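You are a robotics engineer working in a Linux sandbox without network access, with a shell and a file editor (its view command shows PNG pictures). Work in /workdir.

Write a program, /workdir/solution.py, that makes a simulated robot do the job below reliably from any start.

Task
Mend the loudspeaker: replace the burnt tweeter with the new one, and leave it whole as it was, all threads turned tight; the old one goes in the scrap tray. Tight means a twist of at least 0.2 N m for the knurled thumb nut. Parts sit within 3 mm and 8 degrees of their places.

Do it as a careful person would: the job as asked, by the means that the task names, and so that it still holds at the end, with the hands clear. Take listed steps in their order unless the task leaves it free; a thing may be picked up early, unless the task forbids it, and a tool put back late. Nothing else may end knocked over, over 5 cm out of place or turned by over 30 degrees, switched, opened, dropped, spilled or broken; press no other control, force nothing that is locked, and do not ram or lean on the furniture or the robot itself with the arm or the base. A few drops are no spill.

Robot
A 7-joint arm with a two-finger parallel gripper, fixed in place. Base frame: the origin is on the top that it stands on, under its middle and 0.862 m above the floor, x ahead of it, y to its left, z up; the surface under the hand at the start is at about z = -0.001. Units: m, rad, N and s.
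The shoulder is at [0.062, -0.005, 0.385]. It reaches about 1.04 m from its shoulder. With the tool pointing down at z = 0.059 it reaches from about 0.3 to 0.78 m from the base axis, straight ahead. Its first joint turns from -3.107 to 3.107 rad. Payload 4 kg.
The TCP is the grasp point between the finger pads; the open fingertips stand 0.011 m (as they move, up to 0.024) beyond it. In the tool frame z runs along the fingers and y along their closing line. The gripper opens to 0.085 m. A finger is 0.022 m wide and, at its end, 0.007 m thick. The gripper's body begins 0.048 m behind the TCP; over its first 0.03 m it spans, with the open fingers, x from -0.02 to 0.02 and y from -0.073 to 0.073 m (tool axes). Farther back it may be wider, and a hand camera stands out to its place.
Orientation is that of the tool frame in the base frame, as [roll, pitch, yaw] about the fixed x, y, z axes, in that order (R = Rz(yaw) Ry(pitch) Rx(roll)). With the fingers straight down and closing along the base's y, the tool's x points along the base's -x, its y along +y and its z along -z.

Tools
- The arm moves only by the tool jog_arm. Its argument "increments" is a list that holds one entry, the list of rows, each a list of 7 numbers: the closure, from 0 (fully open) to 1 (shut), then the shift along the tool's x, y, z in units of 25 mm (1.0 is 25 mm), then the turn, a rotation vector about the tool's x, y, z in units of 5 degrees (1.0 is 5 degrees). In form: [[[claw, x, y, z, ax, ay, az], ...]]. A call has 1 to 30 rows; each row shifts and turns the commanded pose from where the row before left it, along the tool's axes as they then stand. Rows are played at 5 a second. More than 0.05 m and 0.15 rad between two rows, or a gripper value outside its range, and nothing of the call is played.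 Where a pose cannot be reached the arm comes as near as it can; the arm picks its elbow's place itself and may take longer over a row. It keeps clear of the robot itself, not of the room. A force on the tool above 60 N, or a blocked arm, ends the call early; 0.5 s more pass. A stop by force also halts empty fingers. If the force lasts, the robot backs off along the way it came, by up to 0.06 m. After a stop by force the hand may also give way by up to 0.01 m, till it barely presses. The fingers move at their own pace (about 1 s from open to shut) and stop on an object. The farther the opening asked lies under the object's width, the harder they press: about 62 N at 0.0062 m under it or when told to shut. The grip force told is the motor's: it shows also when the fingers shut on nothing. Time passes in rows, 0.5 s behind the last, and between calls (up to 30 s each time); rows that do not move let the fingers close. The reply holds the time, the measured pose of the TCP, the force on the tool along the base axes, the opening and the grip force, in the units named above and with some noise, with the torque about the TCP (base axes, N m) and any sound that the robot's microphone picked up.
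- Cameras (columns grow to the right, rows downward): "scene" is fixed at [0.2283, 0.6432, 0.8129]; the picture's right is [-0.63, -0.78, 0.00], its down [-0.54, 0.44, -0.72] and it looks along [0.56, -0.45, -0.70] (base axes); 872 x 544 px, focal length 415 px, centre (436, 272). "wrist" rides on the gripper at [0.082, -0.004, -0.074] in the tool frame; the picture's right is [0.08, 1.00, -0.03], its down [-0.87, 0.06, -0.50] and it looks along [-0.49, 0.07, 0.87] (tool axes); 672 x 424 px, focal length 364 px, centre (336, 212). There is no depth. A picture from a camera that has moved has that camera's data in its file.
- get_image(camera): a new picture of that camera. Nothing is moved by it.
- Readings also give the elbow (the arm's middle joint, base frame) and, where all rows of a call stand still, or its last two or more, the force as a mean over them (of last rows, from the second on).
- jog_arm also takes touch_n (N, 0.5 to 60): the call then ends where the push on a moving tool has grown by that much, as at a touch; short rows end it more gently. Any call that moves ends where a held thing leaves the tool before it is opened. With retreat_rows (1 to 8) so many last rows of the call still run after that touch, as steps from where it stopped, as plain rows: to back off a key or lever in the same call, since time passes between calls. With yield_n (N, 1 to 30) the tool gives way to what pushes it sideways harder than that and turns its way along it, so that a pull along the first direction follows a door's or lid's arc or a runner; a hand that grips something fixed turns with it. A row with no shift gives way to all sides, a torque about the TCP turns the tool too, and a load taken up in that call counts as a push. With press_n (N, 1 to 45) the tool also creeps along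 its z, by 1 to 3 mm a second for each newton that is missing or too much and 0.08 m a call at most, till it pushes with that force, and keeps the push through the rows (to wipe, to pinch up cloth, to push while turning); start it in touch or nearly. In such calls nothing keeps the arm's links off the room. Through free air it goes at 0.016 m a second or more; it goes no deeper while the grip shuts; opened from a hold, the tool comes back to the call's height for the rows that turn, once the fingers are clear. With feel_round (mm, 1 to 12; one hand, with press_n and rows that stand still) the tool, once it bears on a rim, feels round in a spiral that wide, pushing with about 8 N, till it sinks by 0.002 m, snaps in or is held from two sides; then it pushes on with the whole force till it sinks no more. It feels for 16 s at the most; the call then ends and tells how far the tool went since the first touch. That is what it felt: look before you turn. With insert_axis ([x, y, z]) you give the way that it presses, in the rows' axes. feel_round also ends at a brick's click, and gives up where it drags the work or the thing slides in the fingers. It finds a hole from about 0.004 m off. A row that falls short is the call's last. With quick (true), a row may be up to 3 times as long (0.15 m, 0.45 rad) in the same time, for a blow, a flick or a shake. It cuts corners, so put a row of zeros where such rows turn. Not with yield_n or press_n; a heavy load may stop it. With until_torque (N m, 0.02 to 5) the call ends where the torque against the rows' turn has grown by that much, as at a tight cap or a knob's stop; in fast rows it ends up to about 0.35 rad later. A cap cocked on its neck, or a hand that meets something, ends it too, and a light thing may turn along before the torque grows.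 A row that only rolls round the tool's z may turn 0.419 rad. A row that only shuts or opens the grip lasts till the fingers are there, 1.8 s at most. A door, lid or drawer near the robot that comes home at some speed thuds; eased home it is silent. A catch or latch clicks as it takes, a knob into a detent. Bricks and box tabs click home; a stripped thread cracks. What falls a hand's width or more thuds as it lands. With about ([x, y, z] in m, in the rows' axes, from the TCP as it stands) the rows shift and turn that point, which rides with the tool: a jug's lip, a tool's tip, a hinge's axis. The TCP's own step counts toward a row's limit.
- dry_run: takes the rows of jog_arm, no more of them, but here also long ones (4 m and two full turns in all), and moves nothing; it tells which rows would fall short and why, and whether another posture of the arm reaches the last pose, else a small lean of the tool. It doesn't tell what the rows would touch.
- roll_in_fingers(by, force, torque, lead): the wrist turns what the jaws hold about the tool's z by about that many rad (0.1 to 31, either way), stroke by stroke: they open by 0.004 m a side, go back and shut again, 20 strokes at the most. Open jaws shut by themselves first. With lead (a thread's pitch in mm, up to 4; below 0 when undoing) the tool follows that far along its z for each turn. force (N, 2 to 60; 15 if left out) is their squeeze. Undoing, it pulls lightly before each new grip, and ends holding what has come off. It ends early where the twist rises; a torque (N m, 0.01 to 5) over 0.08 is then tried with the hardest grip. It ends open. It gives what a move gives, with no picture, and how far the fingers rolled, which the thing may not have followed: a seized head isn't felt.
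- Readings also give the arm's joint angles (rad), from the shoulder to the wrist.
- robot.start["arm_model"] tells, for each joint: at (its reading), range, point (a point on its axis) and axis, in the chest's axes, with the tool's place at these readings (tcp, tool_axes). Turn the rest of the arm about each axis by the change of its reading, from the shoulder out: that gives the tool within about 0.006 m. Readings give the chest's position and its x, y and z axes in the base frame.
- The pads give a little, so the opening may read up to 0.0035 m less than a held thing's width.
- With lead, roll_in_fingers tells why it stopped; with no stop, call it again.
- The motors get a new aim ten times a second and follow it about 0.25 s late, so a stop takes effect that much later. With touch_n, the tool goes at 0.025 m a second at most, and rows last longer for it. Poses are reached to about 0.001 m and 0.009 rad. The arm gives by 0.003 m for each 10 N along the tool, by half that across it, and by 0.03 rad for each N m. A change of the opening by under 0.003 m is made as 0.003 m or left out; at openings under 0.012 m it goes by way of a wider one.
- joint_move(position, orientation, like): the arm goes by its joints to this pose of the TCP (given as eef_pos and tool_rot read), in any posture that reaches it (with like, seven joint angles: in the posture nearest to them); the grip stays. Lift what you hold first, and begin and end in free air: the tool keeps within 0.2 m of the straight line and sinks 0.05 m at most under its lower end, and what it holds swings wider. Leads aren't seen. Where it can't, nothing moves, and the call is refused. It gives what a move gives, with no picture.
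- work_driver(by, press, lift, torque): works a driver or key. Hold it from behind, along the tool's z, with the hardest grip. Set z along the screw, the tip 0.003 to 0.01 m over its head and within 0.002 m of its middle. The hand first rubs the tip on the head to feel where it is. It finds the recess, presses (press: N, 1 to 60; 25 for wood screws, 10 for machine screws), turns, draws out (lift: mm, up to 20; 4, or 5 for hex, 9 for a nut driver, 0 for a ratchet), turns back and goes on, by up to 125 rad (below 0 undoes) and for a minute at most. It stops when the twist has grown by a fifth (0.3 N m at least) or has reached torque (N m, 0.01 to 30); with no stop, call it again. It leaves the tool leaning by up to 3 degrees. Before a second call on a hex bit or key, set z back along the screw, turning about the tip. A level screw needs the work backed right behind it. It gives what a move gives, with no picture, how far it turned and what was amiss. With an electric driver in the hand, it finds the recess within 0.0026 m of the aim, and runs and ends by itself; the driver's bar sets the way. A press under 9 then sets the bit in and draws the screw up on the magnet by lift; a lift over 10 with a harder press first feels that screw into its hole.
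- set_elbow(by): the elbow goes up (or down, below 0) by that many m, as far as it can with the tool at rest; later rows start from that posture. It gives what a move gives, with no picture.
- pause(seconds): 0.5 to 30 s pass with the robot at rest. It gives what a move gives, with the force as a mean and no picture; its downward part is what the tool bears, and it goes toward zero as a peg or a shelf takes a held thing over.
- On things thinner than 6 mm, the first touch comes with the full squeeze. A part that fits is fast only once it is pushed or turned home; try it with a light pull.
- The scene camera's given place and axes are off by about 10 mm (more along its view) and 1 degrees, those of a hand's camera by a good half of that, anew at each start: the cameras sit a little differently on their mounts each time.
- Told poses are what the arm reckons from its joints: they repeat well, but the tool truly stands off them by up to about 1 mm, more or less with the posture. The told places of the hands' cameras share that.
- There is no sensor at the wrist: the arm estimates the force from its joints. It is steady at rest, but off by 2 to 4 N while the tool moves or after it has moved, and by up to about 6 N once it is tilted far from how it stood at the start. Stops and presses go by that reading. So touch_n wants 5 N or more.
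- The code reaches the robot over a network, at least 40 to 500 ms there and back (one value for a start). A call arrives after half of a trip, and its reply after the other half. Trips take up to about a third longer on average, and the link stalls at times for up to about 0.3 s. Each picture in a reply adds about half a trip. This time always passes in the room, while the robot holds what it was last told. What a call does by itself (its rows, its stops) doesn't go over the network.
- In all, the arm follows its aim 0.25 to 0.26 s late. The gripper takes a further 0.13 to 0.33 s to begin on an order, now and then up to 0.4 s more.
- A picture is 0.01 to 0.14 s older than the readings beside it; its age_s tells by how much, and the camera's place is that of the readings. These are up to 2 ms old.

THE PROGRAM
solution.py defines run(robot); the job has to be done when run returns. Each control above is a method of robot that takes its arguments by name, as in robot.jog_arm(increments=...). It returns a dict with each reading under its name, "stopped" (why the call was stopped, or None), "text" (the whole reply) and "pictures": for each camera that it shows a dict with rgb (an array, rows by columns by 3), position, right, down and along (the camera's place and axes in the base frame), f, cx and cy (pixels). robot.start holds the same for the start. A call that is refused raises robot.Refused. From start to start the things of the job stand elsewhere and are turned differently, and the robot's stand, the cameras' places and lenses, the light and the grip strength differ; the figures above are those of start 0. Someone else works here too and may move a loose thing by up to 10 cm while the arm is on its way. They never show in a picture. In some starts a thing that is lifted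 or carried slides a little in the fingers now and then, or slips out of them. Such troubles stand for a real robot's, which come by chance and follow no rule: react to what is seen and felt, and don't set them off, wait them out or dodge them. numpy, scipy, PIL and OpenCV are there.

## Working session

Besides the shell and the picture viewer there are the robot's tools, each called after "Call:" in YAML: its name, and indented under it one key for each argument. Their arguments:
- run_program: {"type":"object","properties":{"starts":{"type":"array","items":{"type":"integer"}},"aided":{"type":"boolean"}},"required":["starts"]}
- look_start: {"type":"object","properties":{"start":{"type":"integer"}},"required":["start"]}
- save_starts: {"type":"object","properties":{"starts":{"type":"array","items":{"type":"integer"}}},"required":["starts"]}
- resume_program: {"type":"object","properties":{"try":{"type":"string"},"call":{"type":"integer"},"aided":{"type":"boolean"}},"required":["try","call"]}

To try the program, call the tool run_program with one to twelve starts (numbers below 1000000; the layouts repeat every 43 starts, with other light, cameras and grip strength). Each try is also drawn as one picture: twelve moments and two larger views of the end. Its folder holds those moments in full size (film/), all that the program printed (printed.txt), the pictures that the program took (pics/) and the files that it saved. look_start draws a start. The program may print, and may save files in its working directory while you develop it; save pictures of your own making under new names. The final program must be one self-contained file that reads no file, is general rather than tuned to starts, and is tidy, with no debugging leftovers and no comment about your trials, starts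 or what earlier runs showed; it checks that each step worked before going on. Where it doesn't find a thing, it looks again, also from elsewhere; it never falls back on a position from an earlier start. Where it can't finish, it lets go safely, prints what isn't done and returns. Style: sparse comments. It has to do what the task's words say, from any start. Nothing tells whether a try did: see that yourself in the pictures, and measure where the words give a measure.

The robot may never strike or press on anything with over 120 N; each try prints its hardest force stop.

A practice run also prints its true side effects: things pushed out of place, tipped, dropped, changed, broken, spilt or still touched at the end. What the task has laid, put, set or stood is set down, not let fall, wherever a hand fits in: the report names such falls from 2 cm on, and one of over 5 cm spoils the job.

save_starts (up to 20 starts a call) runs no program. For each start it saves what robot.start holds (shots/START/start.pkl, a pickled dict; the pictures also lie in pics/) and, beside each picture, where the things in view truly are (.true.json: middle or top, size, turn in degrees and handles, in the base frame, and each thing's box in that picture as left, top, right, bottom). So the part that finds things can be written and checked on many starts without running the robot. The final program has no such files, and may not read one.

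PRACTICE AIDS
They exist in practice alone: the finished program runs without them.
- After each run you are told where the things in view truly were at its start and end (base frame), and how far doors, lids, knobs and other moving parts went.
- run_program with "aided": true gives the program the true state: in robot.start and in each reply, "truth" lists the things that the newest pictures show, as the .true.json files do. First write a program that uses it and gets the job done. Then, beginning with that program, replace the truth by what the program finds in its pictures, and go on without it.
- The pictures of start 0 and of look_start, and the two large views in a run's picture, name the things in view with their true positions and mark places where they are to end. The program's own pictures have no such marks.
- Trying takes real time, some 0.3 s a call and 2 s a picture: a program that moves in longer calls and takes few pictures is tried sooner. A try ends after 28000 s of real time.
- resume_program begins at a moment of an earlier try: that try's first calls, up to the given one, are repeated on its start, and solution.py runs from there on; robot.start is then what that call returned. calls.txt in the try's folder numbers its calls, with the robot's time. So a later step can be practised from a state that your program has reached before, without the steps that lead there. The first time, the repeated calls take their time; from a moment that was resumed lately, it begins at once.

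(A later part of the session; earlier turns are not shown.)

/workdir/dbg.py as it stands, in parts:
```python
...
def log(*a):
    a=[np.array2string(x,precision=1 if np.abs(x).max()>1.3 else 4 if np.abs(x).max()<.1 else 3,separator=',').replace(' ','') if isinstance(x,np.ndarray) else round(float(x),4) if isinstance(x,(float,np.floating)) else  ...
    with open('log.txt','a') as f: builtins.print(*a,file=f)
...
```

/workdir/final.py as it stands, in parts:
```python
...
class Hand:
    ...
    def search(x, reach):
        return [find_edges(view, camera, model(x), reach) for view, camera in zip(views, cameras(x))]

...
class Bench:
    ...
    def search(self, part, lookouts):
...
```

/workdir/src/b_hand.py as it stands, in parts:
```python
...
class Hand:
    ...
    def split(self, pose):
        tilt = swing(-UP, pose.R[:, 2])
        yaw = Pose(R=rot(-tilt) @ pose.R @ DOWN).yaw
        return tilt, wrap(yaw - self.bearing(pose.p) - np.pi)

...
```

```bash
cd /workdir && python3 - <<'E'
import glob,re
tot=0
for d in sorted(glob.glob('runs/01[5-9]*')+glob.glob('runs/02[024]*')):
    try: L=open(d+'/log.txt').read().split('\n')
    except: continue
    if not any('fitting the bracket' in l for l in L): continue
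    tot+=1;step=''
    for i,l in enumerate(L):
        if l.startswith('STEP'): step=l[5:]
        if 'left the tool' in l and l[0].isdigit():
            k='tweet' if 'bracket' in step else 'burnt' if 'burnt' in step else 'new t' if 'new' in step else 'knurl'
            after=next((it for m in L[i:i+60] if ' PIC' in m for it in m.split('PIC ')[1].split(' | ') if it.startswith(k)),None)
            print(d[5:],step[:24],l.split()[3],re.search(r'\[.*?\]',l)[0],re.search(r'row \d+',l)[0],'->',after)
print(tot)
E
```

```text
016_start5 putting the burnt tweete 7 [0.3449, 0.4729, 0.1626] row 6 -> burnt [0.349, 0.483, 0.116] -135 0
016_start5 putting the burnt tweete 7 [0.3442, 0.473, 0.1698] row 7 -> burnt [0.348, 0.482, 0.116] -126 0
017_start8 fitting the bracket 9 [0.5542, 0.0371, 0.1601] row 9 -> tweet [0.575, 0.034, 0.119] 180 28
019_start12 fitting the new tweeter 11 [0.3783, -0.0879, 0.1888] row 5 -> new t [0.342, -0.102, 0.02] -146 0
019_start18 fitting the new tweeter 23 [0.4955, 0.0416, 0.1808] row 4 -> new t [0.497, 0.041, 0.019] -44 0
019_start19 fitting the bracket 7 [0.4412, -0.1543, 0.0546] row 7 -> tweet [0.441, -0.155, 0.01] 25 0
019_start24 taking the bracket off 16 [0.0078, -0.4858, 0.1954] row 7 -> tweet [0.021, -0.524, 0.115] -44 0
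019_start24 fitting the bracket 16 [0.0004, -0.4663, 0.1954] row 9 -> tweet [0.059, -0.423, 0.064] -121 109
020_start24 taking the bracket off 16 [0.0166, -0.5088, 0.1944] row 6 -> tweet [0.02, -0.541, 0.115] -60 0
020_start24 taking the bracket off 14 [-0.0385, -0.3582, 0.1943] row 9 -> tweet [-0.03, -0.387, 0.009] -15 0
022_start36 taking the bracket off 12 [0.3982, -0.0052, 0.0867] row 11 -> tweet [0.432, -0.012, 0.01] -156 0
022_start36 putting the burnt tweete 7 [0.5216, -0.0809, 0.1624] row 6 -> burnt [0.526, -0.082, 0.115] 161 0
024_start43 fitting the new tweeter 12 [0.3587, 0.0484, 0.1774] row 4 -> new t [0.359, 0.044, 0.026] -68 0
024_start46 fitting the bracket 14 [0.046, -0.6533, 0.1835] row 13 -> tweet [0.042, -0.594, 0.111] -116 3
024_start57 fitting the bracket 10 [0.4094, 0.1187, 0.1641] row 4 -> tweet [0.406, 0.119, 0.009] -168 0
024_start67 fitting the bracket 18 [-0.0356, -0.3589, 0.1955] row 5 -> tweet [-0.041, -0.351, 0.009] 16 0
51
```

```bash
cd /workdir && python3 build.py && wc -l final.py && cat build.py && cat ed.py && cat dbg.py
```

```text
uncalled on_plane
1280 lines; long: [703, 834]
1280 final.py
import glob,ast,re
text=''.join(open(f).read() for f in sorted(glob.glob('/workdir/src/*.py')))
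drop=('log(','show_bare(','robot = Spy','robot.job','steps = STEPS')
text=''.join(l for l in text.splitlines(True) if not l.strip().startswith(drop))
for a,b in (('except Trouble as trouble:\n                recover()','except Trouble:\n                recover()'),('fill, middle, sides','_, middle, sides')):
    assert text.count(a)==1,a
    text=text.replace(a,b)
tree=ast.parse(text)
for f in ast.walk(tree):
    if isinstance(f,ast.FunctionDef):
        names=[n for n in ast.walk(f) if isinstance(n,ast.Name)]
        unused={n.id for n in names if isinstance(n.ctx,ast.Store)}|{a.arg for a in f.args.args}
        unused-={n.id for n in names if isinstance(n.ctx,ast.Load)}|{'_','self'}
        if unused: print('unused',f.name,unused)
        if len(re.findall(r'\b'+f.name+r'\b',text))<2 and f.name[:2]!='__' and f.name!='run': print('uncalled',f.name)
for a in set(re.findall(r'self\.(\w+) = ',text)):
    if not re.search(r'\.'+a+r'\b(?! = )',text): print('unread',a)
print(len(text.splitlines()),'lines; long:',[i+1 for i,l in enumerate(text.splitlines()) if len(l)>120])
open('/workdir/final.py','w').write(text)
def sub(f,a,b,n=1):
    f='/workdir/src/'+{'a':'a_core','b':'b_hand','c':'c_fit','d':'d_shapes','e':'e_calib','f':'f_bench','g':'g_job'}[f]+'.py'
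    s=open(f).read();assert s.count(a)==n,(f,a,s.count(a));open(f,'w').write(s.replace(a,b))

import builtins, pickle
np.set_printoptions(precision=4,suppress=True,linewidth=2000)
def log(*a):
    a=[np.array2string(x,precision=1 if np.abs(x).max()>1.3 else 4 if np.abs(x).max()<.1 else 3,separator=',').replace(' ','') if isinstance(x,np.ndarray) else round(float(x),4) if isinstance(x,(float,np.floating)) else x for x in a]
    with open('log.txt','a') as f: builtins.print(*a,file=f)
def thing(d,k): return [t for t in d.get('truth',[]) if k in t['name']]
def err(job,part,pose):
    T=thing(job.robot.img,{'cabinet':'bookshelf'}.get(part.name,part.name))
    if not T: return ''
    c=pose((part.middle+[0,0,{'cabinet':-43.5,'scrap tray':4}.get(part.name,(part.top+part.bottom)/2)])*job.scale)
    t=min(T,key=lambda t:norm(c-t.get('centre',t.get('top'))))
    e=(c-t.get('centre',t.get('top')))*1000
    return 'ERR %.1f %.1f %.1f'%tuple(e)+(' yaw %.1f'%np.degrees(wrap(pose.yaw-np.radians(t['yaw']),np.pi/2)) if not part.round else '')+(' tilt %s'%t['tilt'] if t.get('tilt') else '')
def show_bare(job,places,bare,best):
    im=np.dstack([bare*200]*3).astype(np.uint8)
    for th,po in [(t,t.pose) for t in job.others()]+([(job.bracket,best[1])] if best[1] else []):
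        cv2.polylines(im,[cv2.convexHull(((th.hull(job.scale,po)-places[0,0])[:,:2]/.003).astype(np.int32))],True,(0,0,255))
    cv2.imwrite('bare.png',im[::-1]);log('spot',best[0],best[1] and best[1].p)
def STEPS(job,steps): return steps
class Spy:
    def __init__(s,r):
        s.r=r; s.start=r.start; s.Refused=r.Refused; s.n=0; s.last=r.start; s.img={}; s.job=None; pickle.dump(r.start,open('start.pkl','wb'))
    def __getattr__(s,name):
        def call(**k):
            if s.n>1800: raise RuntimeError('too many calls')
            d=getattr(s.r,name)(**k); s.n+=1
            if name=='get_image':
                s.img=d;j=s.job;P=lambda p:p and (p.p,p.R)
                st=j and dict(mount=P(j.mount),scale=j.scale,board=j.board,clear=j.clear,poses=[P(t.pose) for t in j.things],held=j.held and j.things.index(j.held),grip=P(j.grip),colour=getattr(j,'board_colour',None),tray=j.tray.half)
                pickle.dump({**d,'job':st,'state':{k:v for k,v in s.last.items() if k not in('pictures','truth')}},open('p%03d.pkl'%s.n,'wb'))
                log(s.n,'PIC',' | '.join(f"{t['name'][:5]} {t.get('centre',t.get('top'))} {t['yaw']:.0f} {t.get('tilt','')}" for t in d.get('truth',[]) if any(k in t['name'] for k in ('nut','tweeter','bookshelf','scrap'))))
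            elif 'eef_pos' in d:
                s.last=d
                ex={a:b for a,b in d.items() if not a.startswith('stopped') and a not in('text','truth','pictures','chest axes','chest position','elbow','clock','eef_pos','tool_rot','ft_force','wrist_torque','gripper_width','gripper_force','joint angles','stopped','mean force',"joints allow a turn about the tool's z of")}
                log(s.n,d['clock'],name[:4],len(k['increments'][0]) if 'increments' in k else '',' '.join(f'{a[:5]}={b}' for a,b in k.items() if a!='increments'),d['eef_pos'],'F',d.get('mean force',d['ft_force']),'Tz',d['wrist_torque'][2],'w',d['gripper_width'],d['gripper_force'],'j3/7',d['joint angles'][2],d['joint angles'][6],(d['stopped'] or '')[:70],ex or '')
            return d
        return call
```

```bash
cd /workdir && sed -n 1,450p final.py
```

```text
from contextlib import suppress

import cv2
import numpy as np
from scipy import ndimage
from scipy.optimize import least_squares
from scipy.spatial.transform import Rotation

UP = np.array([0.0, 0.0, 1.0])
DOWN = np.diag([-1.0, 1.0, -1.0])


def rot(vector):
    return cv2.Rodrigues(np.asarray(vector, float))[0]


def rotvec(matrix):
    return Rotation.from_matrix(matrix).as_rotvec()


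def rot_z(angle):
    return rot([0.0, 0.0, angle])


def wrap(angle, period=2 * np.pi):
    return (angle + period / 2) % period - period / 2


def norm(vector):
    return float(np.linalg.norm(vector))


def unit(vectors):
    return vectors / np.maximum(np.linalg.norm(vectors, axis=-1, keepdims=True), 1e-12)


def swing(a, b):
    """The shortest rotation vector that takes direction a to direction b."""
    axis = np.cross(a, b)
    return unit(axis) * np.arctan2(norm(axis), np.dot(a, b))


class Pose:
    def __init__(self, p=(0, 0, 0), R=None):
        self.p = np.array(p, float)
        self.R = np.eye(3) if R is None else np.array(R, float)

    def __call__(self, points):
        return np.asarray(points, float) @ self.R.T + self.p

    def __mul__(self, other):
        R = self.R @ other.R
        # One Newton step keeps the rotation orthonormal through long chains.
        return Pose(self(other.p), 1.5 * R - 0.5 * R @ R.T @ R)

    def inv(self):
        return Pose(-self.R.T @ self.p, self.R.T)

    def moved(self, shift):
        return Pose(self.p + shift, self.R)

    def at_height(self, z):
        return Pose([self.p[0], self.p[1], z], self.R)

    @property
    def yaw(self):
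        return float(np.arctan2(self.R[1, 0] - self.R[0, 1], self.R[0, 0] + self.R[1, 1]))

    @property
    def tilt(self):
        return float(np.arccos(np.clip(self.R[2, 2], -1, 1)))


def six(values):
    return Pose(values[:3], rot(values[3:6]))


class View:
    """A picture with its camera; mount corrects the told camera pose."""

    def __init__(self, picture, mount=None):
        self.rgb = np.asarray(picture["rgb"], np.float32)
        self.f = picture["f"]
        self.centre = np.array([picture["cx"], picture["cy"]]) - 0.5
        axes = np.array([picture["right"], picture["down"], picture["along"]]).T
        self.told = Pose(picture["position"], Rotation.from_matrix(axes).as_matrix())
        self.camera = self.told * (mount or Pose())
        self.tone = 22 * np.sqrt(cv2.GaussianBlur(self.rgb, (0, 0), 0.8) + 4)
        self.grey = cv2.GaussianBlur(self.tone.mean(2), (0, 0), self.f / 250)
        slope = np.stack(np.gradient(self.grey)[::-1], -1)
        self.slope = slope / np.sqrt(np.sum(slope**2, -1, keepdims=True) + 2)
        self.free = np.ones(self.rgb.shape[:2], np.uint8)

    def project(self, points, camera=None):
        local = (camera or self.camera).inv()(points)
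        return self.centre + self.f * local[..., :2] / np.maximum(local[..., 2:], 1e-3)

    def on_plane(self, pixels, z):
        flat = (np.asarray(pixels, float) - self.centre) / self.f
        rays = np.concatenate([flat, np.ones_like(flat[..., :1])], -1) @ self.camera.R.T
        return self.camera.p + rays * (z - self.camera.p[2]) / rays[..., 2:]

    def sample(self, image, pixels):
        grid = np.clip(pixels, -1e4, 1e4).astype(np.float32)
        return cv2.remap(image, grid, None, cv2.INTER_LINEAR, borderMode=cv2.BORDER_REPLICATE)

    def sees(self, pixels):
        grid = np.clip(pixels, -1e4, 1e4).astype(np.float32)
        return cv2.remap(self.free, grid, None, cv2.INTER_NEAREST) > 0

    def hide(self, points, mask=None):
        hull = cv2.convexHull(np.clip(self.project(points), -5e3, 5e3).astype(np.int32))
        cv2.fillConvexPoly(self.free if mask is None else mask, hull, 0)


class Trouble(Exception):
    """A step did not work as planned, and may be tried again."""


class Lost(Exception):
    """A thing was looked for everywhere, in vain."""


def fingertip(width):
    """How far the fingertips stand beyond the TCP at this opening."""
    return float(np.sqrt(0.057**2 - (width / 2 - 0.0063) ** 2) - 0.033)


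def block(xs, ys, zs, count=2):
    return np.stack(np.meshgrid(*(np.linspace(*span, count) for span in (xs, ys, zs))), -1).reshape(-1, 3)


def fingers(width, count=2):
    """The fingers at this opening as convex pieces, in the tool frame."""
    gap, tip = width / 2, fingertip(width)
    root = block((-0.012, 0.012), (gap, gap + 0.02), (tip - 0.04, tip - 0.04), count)
    end = block((-0.011, 0.011), (gap, gap + 0.007), (tip, tip), count)
    link = block((-0.02, 0.02), (gap, min(gap + 0.035, 0.073)), (tip - 0.075, tip - 0.048), count)
    knuckle = block((-0.02, 0.02), (0.01, 0.073), (-0.08, -0.05), count)
    pieces = [np.r_[end, (root + end) / 2, root], np.r_[root, link, knuckle]]
    return [piece * [1, side, 1] for piece in pieces for side in (1, -1)]


def hand_points(width):
    camera = block((0.04, 0.11), (-0.045, 0.045), (-0.11, -0.06), 4)
    body = block((-0.055, 0.05), (-0.05, 0.05), (-0.2, -0.078), 6)
    return np.unique(np.concatenate([*fingers(width, 3), camera, body]), axis=0)


class Hand:
    """Moves the arm. A twist of 0 puts the wrist mid-range, its camera facing the base."""

    def __init__(self, robot):
        self.robot = robot
        start = robot.start
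        joints = np.array(start["arm_model"]["point"]) + start["chest position"]
        self.shoulder = np.array([joints[0, 0], joints[0, 1], joints[1, 2]])
        self.length = norm(joints[5] - start["chest position"] - start["arm_model"]["tcp"])
        self.links = norm(joints[3] - joints[1]), norm(joints[5] - joints[3])
        self.claw = 0.0
        self.note(start)
        self.aim = self.tool

    def note(self, reply):
        self.tool = Pose(reply["eef_pos"], Rotation.from_euler("xyz", reply["tool_rot"]).as_matrix())
        self.width = reply["gripper_width"]
        self.torque = np.array(reply["wrist_torque"])
        self.joints = reply["joint angles"]
        self.stopped = reply["stopped"]
        self.short = any(key.startswith("out of reach") for key in reply)

    def bearing(self, p):
        return float(np.arctan2(p[1] - self.shoulder[1], p[0] - self.shoulder[0]))

    def facing(self, p, twist, lean=0.0):
        """Fingers down over p, their tips leaning away from the base."""
        turn = rot_z(self.bearing(p))
        return turn @ rot([0, -lean, 0]) @ rot_z(np.pi + twist) @ DOWN

    def split(self, pose):
        tilt = swing(-UP, pose.R[:, 2])
        yaw = Pose(R=rot(-tilt) @ pose.R @ DOWN).yaw
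        return tilt, wrap(yaw - self.bearing(pose.p) - np.pi)

    def twist(self, pose=None):
        return self.split(pose or self.aim)[1]

    def slack(self, pose):
        """How far the wrist is inside the arm's reach."""
        distance = norm(pose([0, 0, -self.length]) - self.shoulder)
        return min(distance - 0.28, sum(self.links) - 0.013 - distance)

    def bend(self, pose):
        """The wrist's least bend at this pose; near 0 it may flip over."""
        way = pose([0, 0, -self.length]) - self.shoulder
        upper, fore = self.links
        inner = np.arccos(np.clip((fore**2 + norm(way) ** 2 - upper**2) / (2 * fore * norm(way)), -1, 1))
        return norm(swing(way, pose.R[:, 2])) - inner

    def contorted(self):
        """Whether the shoulder or the wrist has flipped over, which leaves its joints little room."""
        return min(self.joints[1], self.joints[5]) < -0.6 or max(abs(self.joints[2]), abs(self.joints[4])) > 2.3

    def unwind(self):
        """Brings the arm into its usual posture, high over the bench."""
        bearing = self.bearing(self.aim.p)
        place = self.shoulder + rot_z(bearing) @ [0.42, 0, 0.07]
        home = Pose(place, self.facing(place, 0))
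        self.go(self.aim.at_height(place[2]))
        orientation = Rotation.from_matrix(home.R).as_euler("xyz").tolist()
        like = [bearing, 0.3, 0, 1.5, 0, 1.3, 0]
        with suppress(self.robot.Refused):
            self.note(self.robot.joint_move(position=place.tolist(), orientation=orientation, like=like))
            self.aim = self.tool if self.stopped else home

    def raise_elbow(self):
        if abs(self.joints[2]) > 0.3:
            with suppress(self.robot.Refused):
                self.note(self.robot.set_elbow(by=0.3))

    def between(self, a, b, step, turn):
        (tilt_a, twist_a), (tilt_b, twist_b) = self.split(a), self.split(b)
        if a is self.aim:
            twist_a = self.joints[6] + wrap(twist_a - self.joints[6])
        yaw = self.bearing(a.p) + np.pi + twist_a
        spin = wrap(self.bearing(b.p) - self.bearing(a.p)) + twist_b - twist_a
        count = int(np.ceil(max(norm(b.p - a.p) / step, np.hypot(spin, norm(tilt_b - tilt_a)) / turn, 1)))
        return [
            Pose(a.p + (b.p - a.p) * t, rot(tilt_a + (tilt_b - tilt_a) * t) @ rot_z(yaw + spin * t) @ DOWN)
            for t in np.arange(1, count + 1) / count
        ]

    def play(self, poses, **options):
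        """Runs through the poses; False if the arm was stopped or fell short."""
        for first in range(0, len(poses), 30):
            rows, aim = [], self.aim
            for pose in poses[first : first + 30]:
                step = aim.inv() * pose
                # The controller keeps four decimals of each step.
                step = np.r_[step.p, rotvec(step.R)].round(4)
                rows.append([self.claw, *(step[:3] / 0.025).tolist(), *(np.degrees(step[3:]) / 5).tolist()])
                aim = aim * six(step)
            self.note(self.robot.jog_arm(increments=[rows], **options))
            if self.stopped or self.short:
                self.aim = self.tool
                return False
            self.aim = aim
        return True

    def go(self, *targets, step=0.04, turn=0.135, **options):
        poses, last = [], self.aim
        for target in targets:
            poses += self.between(last, target, step, turn)
            last = target
        return self.play(poses, **options)

    def ease(self, target):
        """Goes there slowly, and notes it if the controller's aim has drifted from ours."""
        if self.go(target, step=0.004, touch_n=12) and norm(self.tool.p - target.p) > 0.001:
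            self.aim = Pose(self.tool.p, self.aim.R)
            self.go(target)

    def roll(self, angle, turn=0.41, sink=0.0, **options):
        """Turns about the fingers' axis, clockwise for an angle over 0."""
        count = int(np.ceil(max(abs(angle) / turn, 1)))
        angles = angle * np.arange(0 if sink else 1, count + 1) / count
        return self.play([self.aim * Pose(sink * UP, rot_z(part)) for part in angles], **options)

    def jaws(self, opening):
        self.claw = float(np.clip(1 - opening / 0.085, 0, 1))
        self.play([self.aim])

    def rest(self):
        self.play([self.aim] * 2)

    def feel_round(self):
        """Feels for a hole under the held thing."""
        if self.play([self.aim] * 3, press_n=8, feel_round=3):
            # The press has shifted the controller's aim; a stop by touch sets it back to the tool's pose.
            self.aim = self.tool
            self.go(self.aim.moved(-0.008 * UP), step=0.002, touch_n=3)


# An outline has a row per point: its place, its outward normal, the kind of edge,
# and the range of cosines between that normal and the way to the camera in which it shows.
ANY, DARK, LIGHT, WARM = range(4)
FAR, BOTH, NEAR = (-1, 0), (-1, 1), (0, 1)


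def circle(centre, radius, kind=DARK, side=BOTH, count=40):
    angle = np.arange(count) * 2 * np.pi / count
    out = np.c_[np.cos(angle), np.sin(angle), np.zeros(count)]
    return np.c_[centre + radius * out, out, np.tile([kind, *side], (count, 1))]


def drum(x, y, radius, low, high, count=40):
    return np.r_[circle([x, y, low], radius, DARK, NEAR, count), circle([x, y, high], radius, DARK, FAR, count)]


def rectangle(x0, x1, y0, y1, z, side=BOTH, count=20):
    corners = np.array([[x0, y0, z], [x1, y0, z], [x1, y1, z], [x0, y1, z]])
    rows = []
    for a, b in zip(corners, np.roll(corners, -1, 0)):
        places = a + (b - a) * np.linspace(0.05, 0.95, count)[:, None]
        rows.append(np.c_[places, np.tile([*np.cross(unit(b - a), UP), ANY, *side], (count, 1))])
    return np.concatenate(rows)


def placed(pose, scale, outline):
    """An outline in the base frame, with its tangents appended."""
    out = outline[:, 3:6]
    return np.c_[pose(outline[:, :3] * scale), out @ pose.R.T, outline[:, 6:], np.cross(out, UP) @ pose.R.T]


def lattice(centre, radius, step):
    span = np.arange(-np.ceil(radius / step), np.ceil(radius / step) + 1) * step
    x, y = np.meshgrid(span, span)
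    return centre + np.stack([x, y, np.zeros_like(x)], -1)


def shows(edges, cosine):
    return (edges[:, 7] <= cosine) & (cosine <= edges[:, 8])


def match(view, edges, shifts):
    """How well the picture's gradients line up with the edges at each shift, from 0 to 1."""
    camera = view.camera
    points, out, tangent = ((edges[:, i : i + 3] @ camera.R).astype(np.float32) for i in (0, 3, 9))
    origins = camera.inv()(shifts.reshape(-1, 1, 3)).astype(np.float32)
    scores = []
    for first in range(0, len(origins), 2000):
        local = origins[first : first + 2000] + points
        flat = local[..., :2] / np.maximum(local[..., 2:], 1e-3)
        along = unit(tangent[:, :2] - flat * tangent[:, 2:])
        pixels = flat * np.float32(view.f) + view.centre.astype(np.float32)
        slope = view.sample(view.slope, pixels)
        across = slope[..., 0] * along[..., 1] - slope[..., 1] * along[..., 0]
        merit = across**2 * (edges[:, 6] != np.where(across > 0, LIGHT, DARK))
        shown = shows(edges, -np.einsum("nmk,mk->nm", unit(local), out))
        seen = shown & view.sees(pixels)
        scores.append((merit * seen).sum(1) / np.maximum(seen.sum(1), 0.6 * shown.sum(1) + 1))
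    return np.concatenate(scores).reshape(shifts.shape[:-1])


def peaks(view, edges, centre, radius, step, count):
    """The best-matching places around the centre, as pairs of score and place."""
    places = lattice(centre, radius, step)
    scores = match(view, edges, places)
    scores[scores < ndimage.maximum_filter(scores, 7)] = 0
    order = np.argsort(-scores, None)[:count]
    return list(zip(scores.ravel()[order], places.reshape(-1, 3)[order]))


def find_edges(view, camera, edges, reach):
    """The picture's edges across the model's: their indices, pixels and normals, and how many were sought."""
    points, out, kind, tangent = edges[:, :3], edges[:, 3:6], edges[:, 6:7], edges[:, 9:]
    pixels = view.project(points, camera)
    normal = unit(view.project(points + 1e-4 * tangent, camera) - pixels) @ [[0, -1], [1, 0]]
    normal *= np.sign(np.sum(normal * (view.project(points + 1e-4 * out, camera) - pixels), 1))[:, None]
    along = np.arange(-reach - 1, reach + 1.01, 0.5)
    grid = pixels[:, None] + along[None, :, None] * normal[:, None]
    profile = view.sample(view.tone, grid)
    change, along = profile[:, 2:] - profile[:, :-2], along[1:-1]
    strength = np.select(
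        [kind == DARK, kind == LIGHT, kind == WARM],
        [change.mean(2), -change.mean(2), change[..., 2] - change[..., 0]],
        np.linalg.norm(change, axis=2) / np.sqrt(3),
    )
    best = 1 + np.argmax((strength * np.exp(-0.5 * (along / reach) ** 2))[:, 1:-1], 1)
    before, peak, after = (strength[np.arange(len(best)), best + shift] for shift in (-1, 0, 1))
    offset = along[best] + 0.5 * np.clip(0.5 * (before - after) / np.minimum(before - 2 * peak + after, -1e-6), -1, 1)
    sought = shows(edges, np.sum(unit(camera.p - points) * out, 1)) & view.sees(grid).all(1)
    found = sought & (peak > 2.5)
    return np.flatnonzero(found), (pixels + offset[:, None] * normal)[found], normal[found], int(sought.sum())


def fit(views, model, spread, reaches, cameras=None, start=None):
    """Fits model(x) to the pictures' edges; gives x and the share of the edges that agree."""
    spread = np.array(spread, float)
    x = np.zeros(len(spread)) if start is None else start
    cameras = cameras or (lambda x: [view.camera for view in views])

    def search(x, reach):
        return [find_edges(view, camera, model(x), reach) for view, camera in zip(views, cameras(x))]

    def misses(x, found):
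        points = model(x)[:, :3]
        parts = [
            np.sum((view.project(points[index], camera) - pixels) * normal, 1)
            for view, camera, (index, pixels, normal, _) in zip(views, cameras(x), found)
        ]
        return np.concatenate(parts)

    for reach in reaches:
        found = search(x, reach)
        miss = misses(x, found)
        slopes = np.array([(misses(x + nudge, found) - miss) / 1e-3 for nudge in np.diag(spread * 1e-3)])
        step = np.zeros(len(x))
        for width in np.geomspace(reach, max(0.5, reach / 6), 6):
            weighted = slopes / (1 + ((miss + step @ slopes) / width) ** 2)
            step = -np.linalg.solve(weighted @ slopes.T + np.eye(len(x)), weighted @ miss + x / spread)
        x = x + step * spread
    found = search(x, 4)
    within = 0.6 + 0.0005 * views[0].f / norm(views[0].camera.p - model(x)[:, :3].mean(0))
    return x, np.sum(np.abs(misses(x, found)) < within) / max(sum(entry[3] for entry in found), 20)


# Proportions in mm. The cabinet's origin is the tweeter's seat on the baffle, with x toward the woofer.
STUD = 49
WOOFER = 116
HOLES = ((0, 19.6, 20), (STUD, 3.1, 6), (-STUD, 3.1, 6))
BAFFLE = np.r_[drum(WOOFER, 0, 60.8, 0, 2, 80), rectangle(-52, 188, -75, 75, 0, FAR)]
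SPEAKER = np.r_[BAFFLE, drum(0, STUD, 12.6, 15, 25), drum(0, -STUD, 12.6, 15, 25), circle([0, 0, 20.4], 18.7, WARM)]
SKETCH = np.r_[
    circle([WOOFER, 0, 1], 60.8, count=24),
    rectangle(-52, 188, -75, 75, 0, count=8),
    circle([0, STUD, 20], 13, count=8),
    circle([0, -STUD, 20], 13, count=8),
    circle([0, 0, 16], 19, count=10),
]


def spot_cabinets(view, centre, radius, sizes, count):
    """Likely cabinets around the centre, the best first, as score, pose and size."""
    step = 2.5 * norm(view.camera.p - centre) / view.f
    step = max(step, radius / 120)
    woofers = []
    for size in sizes:
        ring = placed(Pose(), size, circle([0, 0, 0], 60.8, count=24))
        woofers += [(*peak, size) for peak in peaks(view, ring, centre, radius, step, count)]
    found = []
    for _, place, size in sorted(woofers, key=lambda woofer: -woofer[0])[:count]:
        options = []
        for yaw in np.arange(0, 2 * np.pi, 0.035):
            pose = Pose(place, rot_z(yaw)) * Pose([-WOOFER * size, 0, 0])
            options.append((match(view, placed(pose, size, SKETCH), lattice(0, step / 2, step / 2)).max(), pose, size))
        found.append(max(options, key=lambda option: option[0]))
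    return sorted(found, key=lambda option: -option[0])


def shifted(pose, x):
    """The pose moved by x[:3] and turned about the vertical by x[3]."""
    return Pose(pose.p + x[:3], rot_z(x[3]) @ pose.R)


class Part:
    """A thing with its measures in mm: half its plan, its corner radius, its bottom and its top."""

    def __init__(self, name, outline, half, corner, bottom, top, grip=(0, 0, 0), middle=0):
        self.name, self.outline, self.middle = name, outline, np.array([middle, 0, 0])
```

```bash
cd /workdir && sed -n 450,860p final.py
```

```text
        self.name, self.outline, self.middle = name, outline, np.array([middle, 0, 0])
        self.half, self.corner, self.bottom, self.top = np.array(half), corner, bottom, top
        self.round = corner == half[0]
        # Width between the pads, the fingertips' usual height, and the lowest they may go.
        self.width, self.tips, self.ledge = grip
        self.pose = None

    def hull(self, scale, pose=None):
        rim = circle(0, self.corner, count=16)[:, :3]
        inner = self.half - self.corner
        corners = block((-inner[0], inner[0]), (-inner[1], inner[1]), (self.bottom, self.top))
        return (pose or self.pose)((self.middle + corners[:, None] + rim).reshape(-1, 3) * scale)

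    def beside(self, points, scale):
        """The level distance of points from the thing's sides, below 0 inside."""
        over = np.abs(self.pose.inv()(points) - self.middle * scale)[..., :2] - (self.half - self.corner) * scale[0]
        outside = np.linalg.norm(np.maximum(over, 0), axis=-1)
        return outside + np.minimum(over.max(-1), 0) - self.corner * scale[0]

    def distance(self, points, scale):
        return np.maximum(self.beside(points, scale), points[..., 2] - self.pose.p[2] - self.top * scale[2])


def stud(y):
    """A stud's outline is what shows round it while its nut is gripped."""
    outline = np.r_[BAFFLE, rectangle(-28, 28, -64, 64, 12)]
    outline[:, 1] -= y
    return Part("stud", outline, (3, 3), 3, 0, 24)


def thumb_nut():
    face = np.r_[circle([0, 0, 13.8], 12.6, ANY, NEAR, 24), circle([0, 0, 14], 2.6, count=10)]
    return Part("thumb nut", np.r_[drum(0, 0, 12.6, 3.8, 13.6), face], (13, 13), 13, 0, 14, (26, 3, 1.5))


def tweeter(name, *face):
    """The face is given as rings: radius, height, kind of edge, and the side on which it shows."""
    rings = [(25.9, 0.5, ANY, NEAR), (25.9, 3, ANY, (-0.3, 0)), (18.4, 21.6, ANY, (-1, -0.4)), *face]
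    outline = np.concatenate([circle([0, 0, height], radius, *edge) for radius, height, *edge in rings])
    return Part(name, outline, (26, 26), 26, -14, 22, (37.5, 7, 5))


def burnt_tweeter():
    rim = (19.35, 20.5, WARM, (-0.3, 1)), (16.45, 21.8, DARK, (0.1, 1))
    return tweeter("burnt tweeter", *rim, (9.95, 17.85, ANY, (-1, 0.5)))


def new_tweeter():
    dome = (11.9, 16.5, LIGHT, (-0.5, 0.45)), (11.2, 17.4, LIGHT, (-1, -0.5))
    return tweeter("new tweeter", (19, 21, ANY, (0.3, 1)), *dome)


def clamp_bracket():
    holes = [circle([x, 0, 8], radius, ANY, BOTH, count) for x, radius, count in HOLES]
    return Part("bracket", np.r_[(rectangle(-64, 64, -28, 28, 8, count=12), *holes)], (64, 28), 0, 0, 8, (56, 1, 0.5))


def calibrate(views, pose, size):
    """Finds the cabinet's pose and scale, and the error of the camera's mount, from views all round it."""
    scale = np.array([size, size, 0.001])
    corners = block((-40, 120), (-60, 60), (0, 0))[::2]
    seen = []
    for view in views:
        _, place = peaks(view, placed(Pose(R=pose.R), scale, SKETCH), pose.p, 0.045, 0.0015, 1)[0]
        rough = Pose(place, pose.R)
        x, _ = fit([view], lambda x: placed(shifted(rough, x), scale, SPEAKER), [0.01, 0.01, 0.02, 0.1], (12, 8, 5, 3))
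        seen.append(view.project(shifted(rough, x)(corners * scale)))

    def sized(x):
        return scale * (1 + x[[4, 4, 5]])

    def cameras(x):
        return [(view.told * six(x[6:12])).moved(error) for view, error in zip(views, x[12:].reshape(-1, 3))]

    def misses(x):
        points = shifted(pose, x)(corners * sized(x))
        pixels = [view.project(points, camera) for view, camera in zip(views, cameras(x))]
        return np.r_[np.ravel(np.subtract(pixels, seen)), x / spread]

    def model(x):
        return placed(shifted(pose, x), sized(x), SPEAKER)

    spread = np.r_[0.02, 0.02, 0.02, 0.2, 0.1, 0.06, [0.005] * 3, [0.007] * 3, [0.0003] * 3 * len(views)]
    x = least_squares(misses, np.zeros(len(spread)), loss="soft_l1", f_scale=2, x_scale=spread).x
    x, agreement = fit(views, model, spread, (10, 6, 4, 3, 2), cameras, x)
    return shifted(pose, x), sized(x), six(x[6:12]), agreement * (np.abs(x[12:]).max() < 0.003)


class Bench:
    """Keeps track of where the things are, with the wrist camera."""

    def __init__(self, robot):
        self.robot = robot
        self.hand = Hand(robot)
        self.lens = self.hand.tool.inv() * View(robot.start["pictures"]["wrist"]).told
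        self.mount = Pose()
        self.scale = np.full(3, 0.001)
        self.clear = 0.39
        self.board = 0.0
        self.board_colour = None
        self.held = None
        self.grip = None
        self.cabinet = Part("cabinet", BAFFLE, (120, 75), 0, -110, 0, middle=68)
        self.studs = [stud(STUD), stud(-STUD)]
        self.nuts = [thumb_nut(), thumb_nut()]
        self.bracket = clamp_bracket()
        self.old, self.new = burnt_tweeter(), new_tweeter()
        self.tray = Part("scrap tray", None, (55, 55), 0, 0, 25)
        self.things = [self.cabinet, *self.studs, *self.nuts, self.bracket, self.old, self.new, self.tray]

    def on_cabinet(self, x, y, z):
        return self.cabinet.pose * Pose(self.scale * [x, y, z])

    def bracket_seat(self):
        return self.on_cabinet(0, 0, 4) * Pose(R=rot_z(np.pi / 2))

    def others(self, *parts):
        return [thing for thing in self.things if thing.pose and thing not in (*parts, self.held)]

    def way_to(self, target):
        """Waypoints that pass over everything on the board."""
        start = self.hand.aim
        if norm((target.p - start.p)[:2]) < 0.015 and norm(rotvec(target.R.T @ start.R)) < 0.1:
            return []
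        over = self.cabinet.pose and self.cabinet.beside(np.array([start.p, target.p]), self.scale).max() < 0
        height = self.clear - (0.02 if over else 0)
        return [pose.at_height(height) for pose in (start, target) if pose.p[2] < height]

    def travel(self, target):
        hand = self.hand
        for _ in range(2):
            if hand.contorted():
                hand.unwind()
            arrived = hand.go(*self.way_to(target), target, target)
            if hand.stopped or not hand.contorted():
                break
        if not arrived:
            raise Trouble(f"a move was cut short ({hand.stopped or 'out of reach'})")

    def snap(self):
        view = View(self.robot.get_image(camera="wrist")["pictures"]["wrist"], self.mount)
        for piece in fingers(self.hand.width):
            view.hide(self.hand.tool(piece))
        if self.held:
            self.check_grip(view)
            view.hide(self.held.hull(self.scale * 1.08, self.hand.tool * self.grip.inv()))
        return view

    def holding(self, part):
        return abs(self.hand.width - part.width * self.scale[0]) < 0.004

    def check_grip(self, view):
        """Corrects the grip, should the held part have slid in the fingers."""
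        part, tool = self.held, self.hand.tool
        if not self.holding(part):
            raise Trouble(f"the {part.name} slipped out")
        expected = tool * self.grip.inv()
        turns = [expected.R @ rot([0, pitch, 0]) for pitch in np.arange(-0.48, 0.49, 0.08)]
        places = expected(lattice(0, 0.012, 0.001)[..., [0, 2, 1]])
        spread = np.array([0.003, 0.003, 0.003, 0.015, 0.06, 0.03])
        _, before = self.best_fit([view], part, [expected.R], expected.p, spread / 10)
        pose, after = self.best_fit([view], part, turns, places, spread)
        if after < max(before + 0.1, 0.6):
            return
        # One picture tells distance and tilt poorly, so a slide is taken to be straight down where that fits.
        top = part.top * self.scale[2] * UP
        ways = np.c_[UP, unit(pose(top) - view.camera.p)]
        rise, depth = np.linalg.lstsq(ways, pose(top) - expected(top), rcond=None)[0]
        if abs(depth) > 0.007 or norm(rotvec(pose.R.T @ expected.R)) > (0.2 if part.round else 0.05):
            self.grip = pose.inv() * tool
        elif abs(rise) > 0.002:
            self.grip = expected.moved(rise * UP).inv() * tool

    def look(self, target, distance, twist=0.0, lean=None):
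        """A picture of the target from about that distance and that posture of the hand."""
        hand = self.hand
        lean = 0.3 * max(np.cos(twist), 0) if lean is None else lean
        options = []
        for tilt in np.arange(-0.6, 0.71, 0.05):
            facing = hand.facing(target, twist, tilt)
            for extra in (0, 0.03, 0.06, 0.1, 0.15):
                sight = (self.lens * self.mount)(unit(np.array([0, -0.19, 1])) * (distance + extra))
                pose = Pose(target - facing @ sight, facing)
                strain = max(0.015 - hand.slack(pose), 0) + max(min(self.clear, 0.2) - 0.02 - pose.p[2], 0)
                options.append((abs(tilt - lean) + 6 * extra + 500 * strain + 3 * max(0.2 - hand.bend(pose), 0), pose))
        if not self.held:
            hand.claw = 0.0
        try:
            self.travel(min(options, key=lambda option: option[0])[1])
        except Trouble:
            if hand.stopped:
                raise
        return self.snap()

    def cabinet_guesses(self):
        sizes = np.linspace(0.88e-3, 1.14e-3, 4)
        for _ in range(2):
            scene = View(self.robot.get_image(camera="scene")["pictures"]["scene"])
            for score, pose, _ in spot_cabinets(scene, np.array([0.2, 0, 0.115]), 0.8, sizes, 24)[:2]:
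                if score > 0.55 and 0.25 < norm(pose.p) < 0.9:
                    yield pose([0.068, 0, 0])
        for bearing in (0, 0.5, 1, 1.5, -0.5, -1, -1.5):
            yield rot_z(bearing) @ [0.6, 0, 0.115]

    def find_cabinet(self):
        hand = self.hand
        side = 1.5 if hand.joints[6] > 0 else -1.5
        hand.go(hand.aim.at_height(max(hand.aim.p[2], self.clear)))
        for guess in self.cabinet_guesses():
            self.clear = 0.39
            first = self.look(guess, 0.34, side)
            score, pose, size = spot_cabinets(first, guess, 0.25, np.linspace(0.8e-3, 1.22e-3, 8), 4)[0]
            if score < 0.65:
                continue
            self.clear = 0.2
            middle = pose([0.035, 0, 0.01])
            turn = rot_z(hand.bearing(middle))
            stations = [
                (0.07, 0, 0.2, side, 0),
                (-0.07, 0, 0.2, side, 0),
                (0, 0.08, 0.21, 0, 0.45),
                (0, -0.08, 0.21, 0, 0.3),
                (0, 0, 0.21, 0, -0.25),
                (0, 0, 0.19, -side, 0),
            ]
            views = [self.look(middle + turn @ [x, y, 0], *rest) for x, y, *rest in stations] + [first]
            pose, scale, mount, agreement = calibrate(views, pose, size)
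            if agreement > 0.75:
                break
        else:
            raise Lost("the loudspeaker was not found")
        self.cabinet.pose, self.scale, self.mount = pose, scale, mount
        self.clear = pose.p[2] + 0.085
        self.board = pose.p[2] - 110 * scale[2]
        self.old.pose, self.bracket.pose = pose, self.bracket_seat()
        for post, nut, y in zip(self.studs, self.nuts, (STUD, -STUD)):
            post.pose, nut.pose = self.on_cabinet(0, y, 0), self.on_cabinet(0, y, 12)

    def best_fit(self, views, part, turns, places, spread):
        """The turn and place that suit the pictures best, refined, and the share of the outline that agrees."""
        places, options = np.reshape(places, (-1, 3)), []
        for turn in turns:
            edges = placed(Pose(R=turn), self.scale, part.outline)
            scores = sum(match(view, edges, places) for view in views)
            options.append((scores.max(), Pose(places[scores.argmax()], turn)))
        rough = max(options, key=lambda option: option[0])[1]
        x, agreement = fit(views, lambda x: placed(rough * six(x), self.scale, part.outline), spread, (6, 4, 3, 2))
        return rough * six(x), agreement

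    def track(self, view, part, guess):
        """The part's pose near the guess, or None if the picture doesn't show it there."""
        spread = [0.003, 0.003, 0.002 if part is self.bracket else 1e-5, 1e-6, 1e-6, 1e-6 if part.round else 0.03]
        turns = [rot_z(yaw) @ guess.R for yaw in ([0] if part.round else np.arange(-0.06, 0.07, 0.03))]
        pose, agreement = self.best_fit([self.screened(view, guess)], part, turns, lattice(guess.p, 0.008, 0.001), spread)
        return pose if agreement > (0.55 if part in (self.old, self.new) else 0.65) else None

    def screened(self, view, pose):
        """The view without what the baffle hides of a thing at that pose."""
        if pose.p[2] < self.cabinet.pose.p[2] - 0.03:
            view.hide(self.cabinet.pose(block((-54, 190), (-77, 77), (0, 0)) * self.scale))
        return view

    def move_cabinet(self, pose):
        change = pose * self.cabinet.pose.inv()
        riders = [thing for thing in self.others() if thing.pose.p[2] > pose.p[2] - 0.02]
        for thing in riders:
            thing.pose = change * thing.pose

    def follow_cabinet(self, view):
        """Updates the cabinet's pose; True if it had to be looked for anew."""
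        pose = self.track(view, self.cabinet, self.cabinet.pose)
        if pose:
            self.move_cabinet(pose)
            return False
        for twist in (0, 1.2, -1.2):
            middle = self.on_cabinet(68, 0, 0).p
            _, rough, _ = spot_cabinets(self.look(middle, 0.3, twist), middle, 0.22, self.scale[:1], 4)[0]
            pose = self.track(self.look(rough.p, 0.2, twist), self.cabinet, rough)
            if pose:
                self.move_cabinet(pose)
                return True
        raise Lost("the loudspeaker was lost from sight")

    def turned_along(self, index):
        """Whether the cabinet has turned with the nut on this stud."""
        post = self.studs[index]
        turns = [rot_z(yaw) @ post.pose.R for yaw in np.arange(-0.42, 0.2, 0.02)]
        spread = [0.0002, 0.0002, 0.0005, 1e-6, 1e-6, 0.03]
        pose, agreement = self.best_fit([self.snap()], post, turns, post.pose.p, spread)
        turned = agreement > 0.4 and abs(wrap(pose.yaw - post.pose.yaw)) > 0.04
        if turned:
            self.move_cabinet(pose * post.pose.inv() * self.cabinet.pose)
        return turned

    def colour(self, view, pose, radii, height):
        """The median colour on rings round a pose, given in mm."""
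        points = np.concatenate([circle([0, 0, height], radius)[:, :3] for radius in radii])
        return np.median(view.sample(view.rgb, view.project(pose(points * self.scale))[None])[0], 0) + 1

    def looks_right(self, view, part, pose):
        """Tells the tweeters apart: the new one has a bright dome, the burnt one a scorched rim."""
        dome, flange = self.colour(view, pose, (3, 6, 8), 18), self.colour(view, pose, (21, 23), 4)
        horn = self.colour(view, pose, (14, 16), 18)
        if part is self.new:
            return dome.sum() > 1.4 * max(flange.sum(), horn.sum())
        return part is not self.old or dome.sum() < 1.8 * horn.sum()

    def examine(self, part, rough):
        """The pose of a part that lies about there, maybe tilted, from three sides; None if it is not there."""
        spine = np.clip(self.cabinet.pose.inv()(rough.p)[0], 0.02, 0.11)
        away = unit((rough.p - self.cabinet.pose([spine, 1e-4, 0])) * [1, 1, 0])
        stations = np.array([[0.02, 0.055], [0.02, -0.055], [0.055, 0]]) @ [away, np.cross(UP, away)]
        views = [self.screened(self.look(rough.p + station, 0.21), rough) for station in stations]
        places = [lattice(rough.p + UP * height, 0.018, 0.0015) for height in np.arange(-0.009, 0.03, 0.003)]
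        pose, agreement = self.best_fit(views, part, [rough.R], places, [0.003, 0.003, 0.005, 1e-6, 1e-6, 0.05])
        if 0.35 < agreement < 0.88:
            axes = circle(0, 1, count=10)[:, :3]
            turns = [rot(axis * tilt) @ pose.R for tilt in (0.1, 0.25, 0.4, 0.6) for axis in axes]
            places = [lattice(pose.p + UP * height, 0.006, 0.0015) for height in np.arange(-0.006, 0.007, 0.003)]
            tilted, better = self.best_fit(views, part, turns, places, [0.003, 0.003, 0.005, 0.2, 0.2, 0.05])
            if better > agreement + 0.08:
                pose, agreement = tilted, better
        return pose if agreement > 0.68 and self.looks_right(views[-1], part, pose) else None

    def sightings(self, view, part, lookout):
        """Where the picture may show the part, on the board or on the baffle, the likeliest first."""
        levels = np.array([self.board, self.cabinet.pose.p[2]]) - part.bottom * self.scale[2]
        found = []
        for level, side in zip(levels, (1, -1)):
            for yaw in [0] if part.round else part.pose.yaw + np.arange(-np.pi / 2, np.pi / 2, 0.07):
                edges = placed(Pose(R=rot_z(yaw)), self.scale, part.outline[::2])
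                for score, place in peaks(view, edges, np.r_[lookout[:2], level], 0.17, 0.0025, 4):
                    distance = self.cabinet.beside(place, self.scale)
                    near = distance < 0.29 and abs(self.cabinet.pose.inv()(place)[1]) < 0.24
                    if score > 0.45 and near and side * distance > 0:
                        found.append((score, Pose(place, rot_z(yaw))))
        found.sort(key=lambda option: -option[0])
        return [pose for _, pose in found if self.looks_right(view, part, pose)]

    def search(self, part, lookouts):
        twins = [thing.pose.p for thing in self.others(part) if thing.name == part.name]
        for twist in (0, 1.4, -1.4):
            known = list(twins)
            for lookout in lookouts:
                tries = 0
                for rough in self.sightings(self.look(lookout, 0.3, twist), part, lookout):
                    if tries < 2 and all(norm((rough.p - place)[:2]) > 0.018 for place in known):
                        pose = self.examine(part, rough)
                        if pose and all(norm(pose.p - place) > 0.01 for place in twins):
                            part.pose = pose
                            return
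                        known.append(rough.p)
                        tries += 1
        raise Lost(f"the {part.name} was not found")

    def ends(self):
        """Places on the board: past the tweeter, past the woofer, and on either side."""
        return [self.on_cabinet(x, y, -110).p for x, y in ((-150, 0), (290, 0), (68, -150), (68, 150))]

    def find_new(self):
        first, second, *sides = self.ends()
        self.search(self.new, [first, *sides, second])
        self.scale[2] = (self.cabinet.pose.p[2] - self.new.pose.p[2]) / (110 + self.new.bottom)
        self.board = self.on_cabinet(0, 0, -110).p[2]

    def sample_board(self):
        view = self.look(self.ends()[0], 0.3)
        view.hide(self.cabinet.hull(self.scale))
        patch = block((-180, -75), (-70, 70), (-110, -110), 12)
        pixels = view.project(self.cabinet.pose(patch * self.scale))[None]
        colours = view.sample(view.rgb, pixels)[view.sees(pixels)]
        if not len(colours):
            raise Trouble("the board is hidden")
        self.board_colour = np.median(colours, 0) + 1

    def spot_tray(self, view, centre):
        """Takes the tray to be the reddest square patch of its size; True if there is one."""
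        places = lattice(np.r_[centre[:2], self.board + 0.018], 0.25, 0.002)
        pixels = view.project(places)
        seen = view.sees(pixels)
        colour = (view.sample(cv2.GaussianBlur(view.rgb, (0, 0), 1.2), pixels) + 3) / self.board_colour
        redness = np.log(colour[..., 0] / colour[..., 1]) * seen
        options = []
        for level in np.arange(0.4, 1.5, 0.1):
            contours, _ = cv2.findContours((redness > level).astype(np.uint8), cv2.RETR_EXTERNAL, cv2.CHAIN_APPROX_SIMPLE)
            for contour in contours:
                middle, sides, angle = cv2.minAreaRect(contour)
                if 0.065 < 0.002 * min(sides) and 0.002 * max(sides) < 0.16 and max(sides) < 1.4 * min(sides):
                    options.append((cv2.contourArea(contour) / np.prod(sides), middle, sides, angle))
        if not options or max(options)[0] < 0.85:
            return False
        _, middle, sides, angle = max(options)
        self.tray.pose = Pose([*places[0, 0, :2] + 0.002 * np.array(middle), self.board], rot_z(np.radians(angle)))
        self.tray.half = 0.001 * np.array(sides) / self.scale[0]
        return True

    def find_tray(self):
        first, second, *sides = self.ends()
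        lookouts = [second, *sides, first]
        if self.tray.pose:
            lookouts.insert(0, self.tray.pose.p)
        else:
            self.sample_board()
        for twist in (0, 1.4, -1.4):
            for lookout in lookouts:
                # With a part in the hand, only the top of the picture is free.
                aside = self.hand.facing(lookout, twist)[:, 0] * (-0.06 if self.held else 0)
                if self.spot_tray(self.look(lookout + aside, 0.32, twist), lookout):
                    return
        raise Lost("the scrap tray was not found")
```

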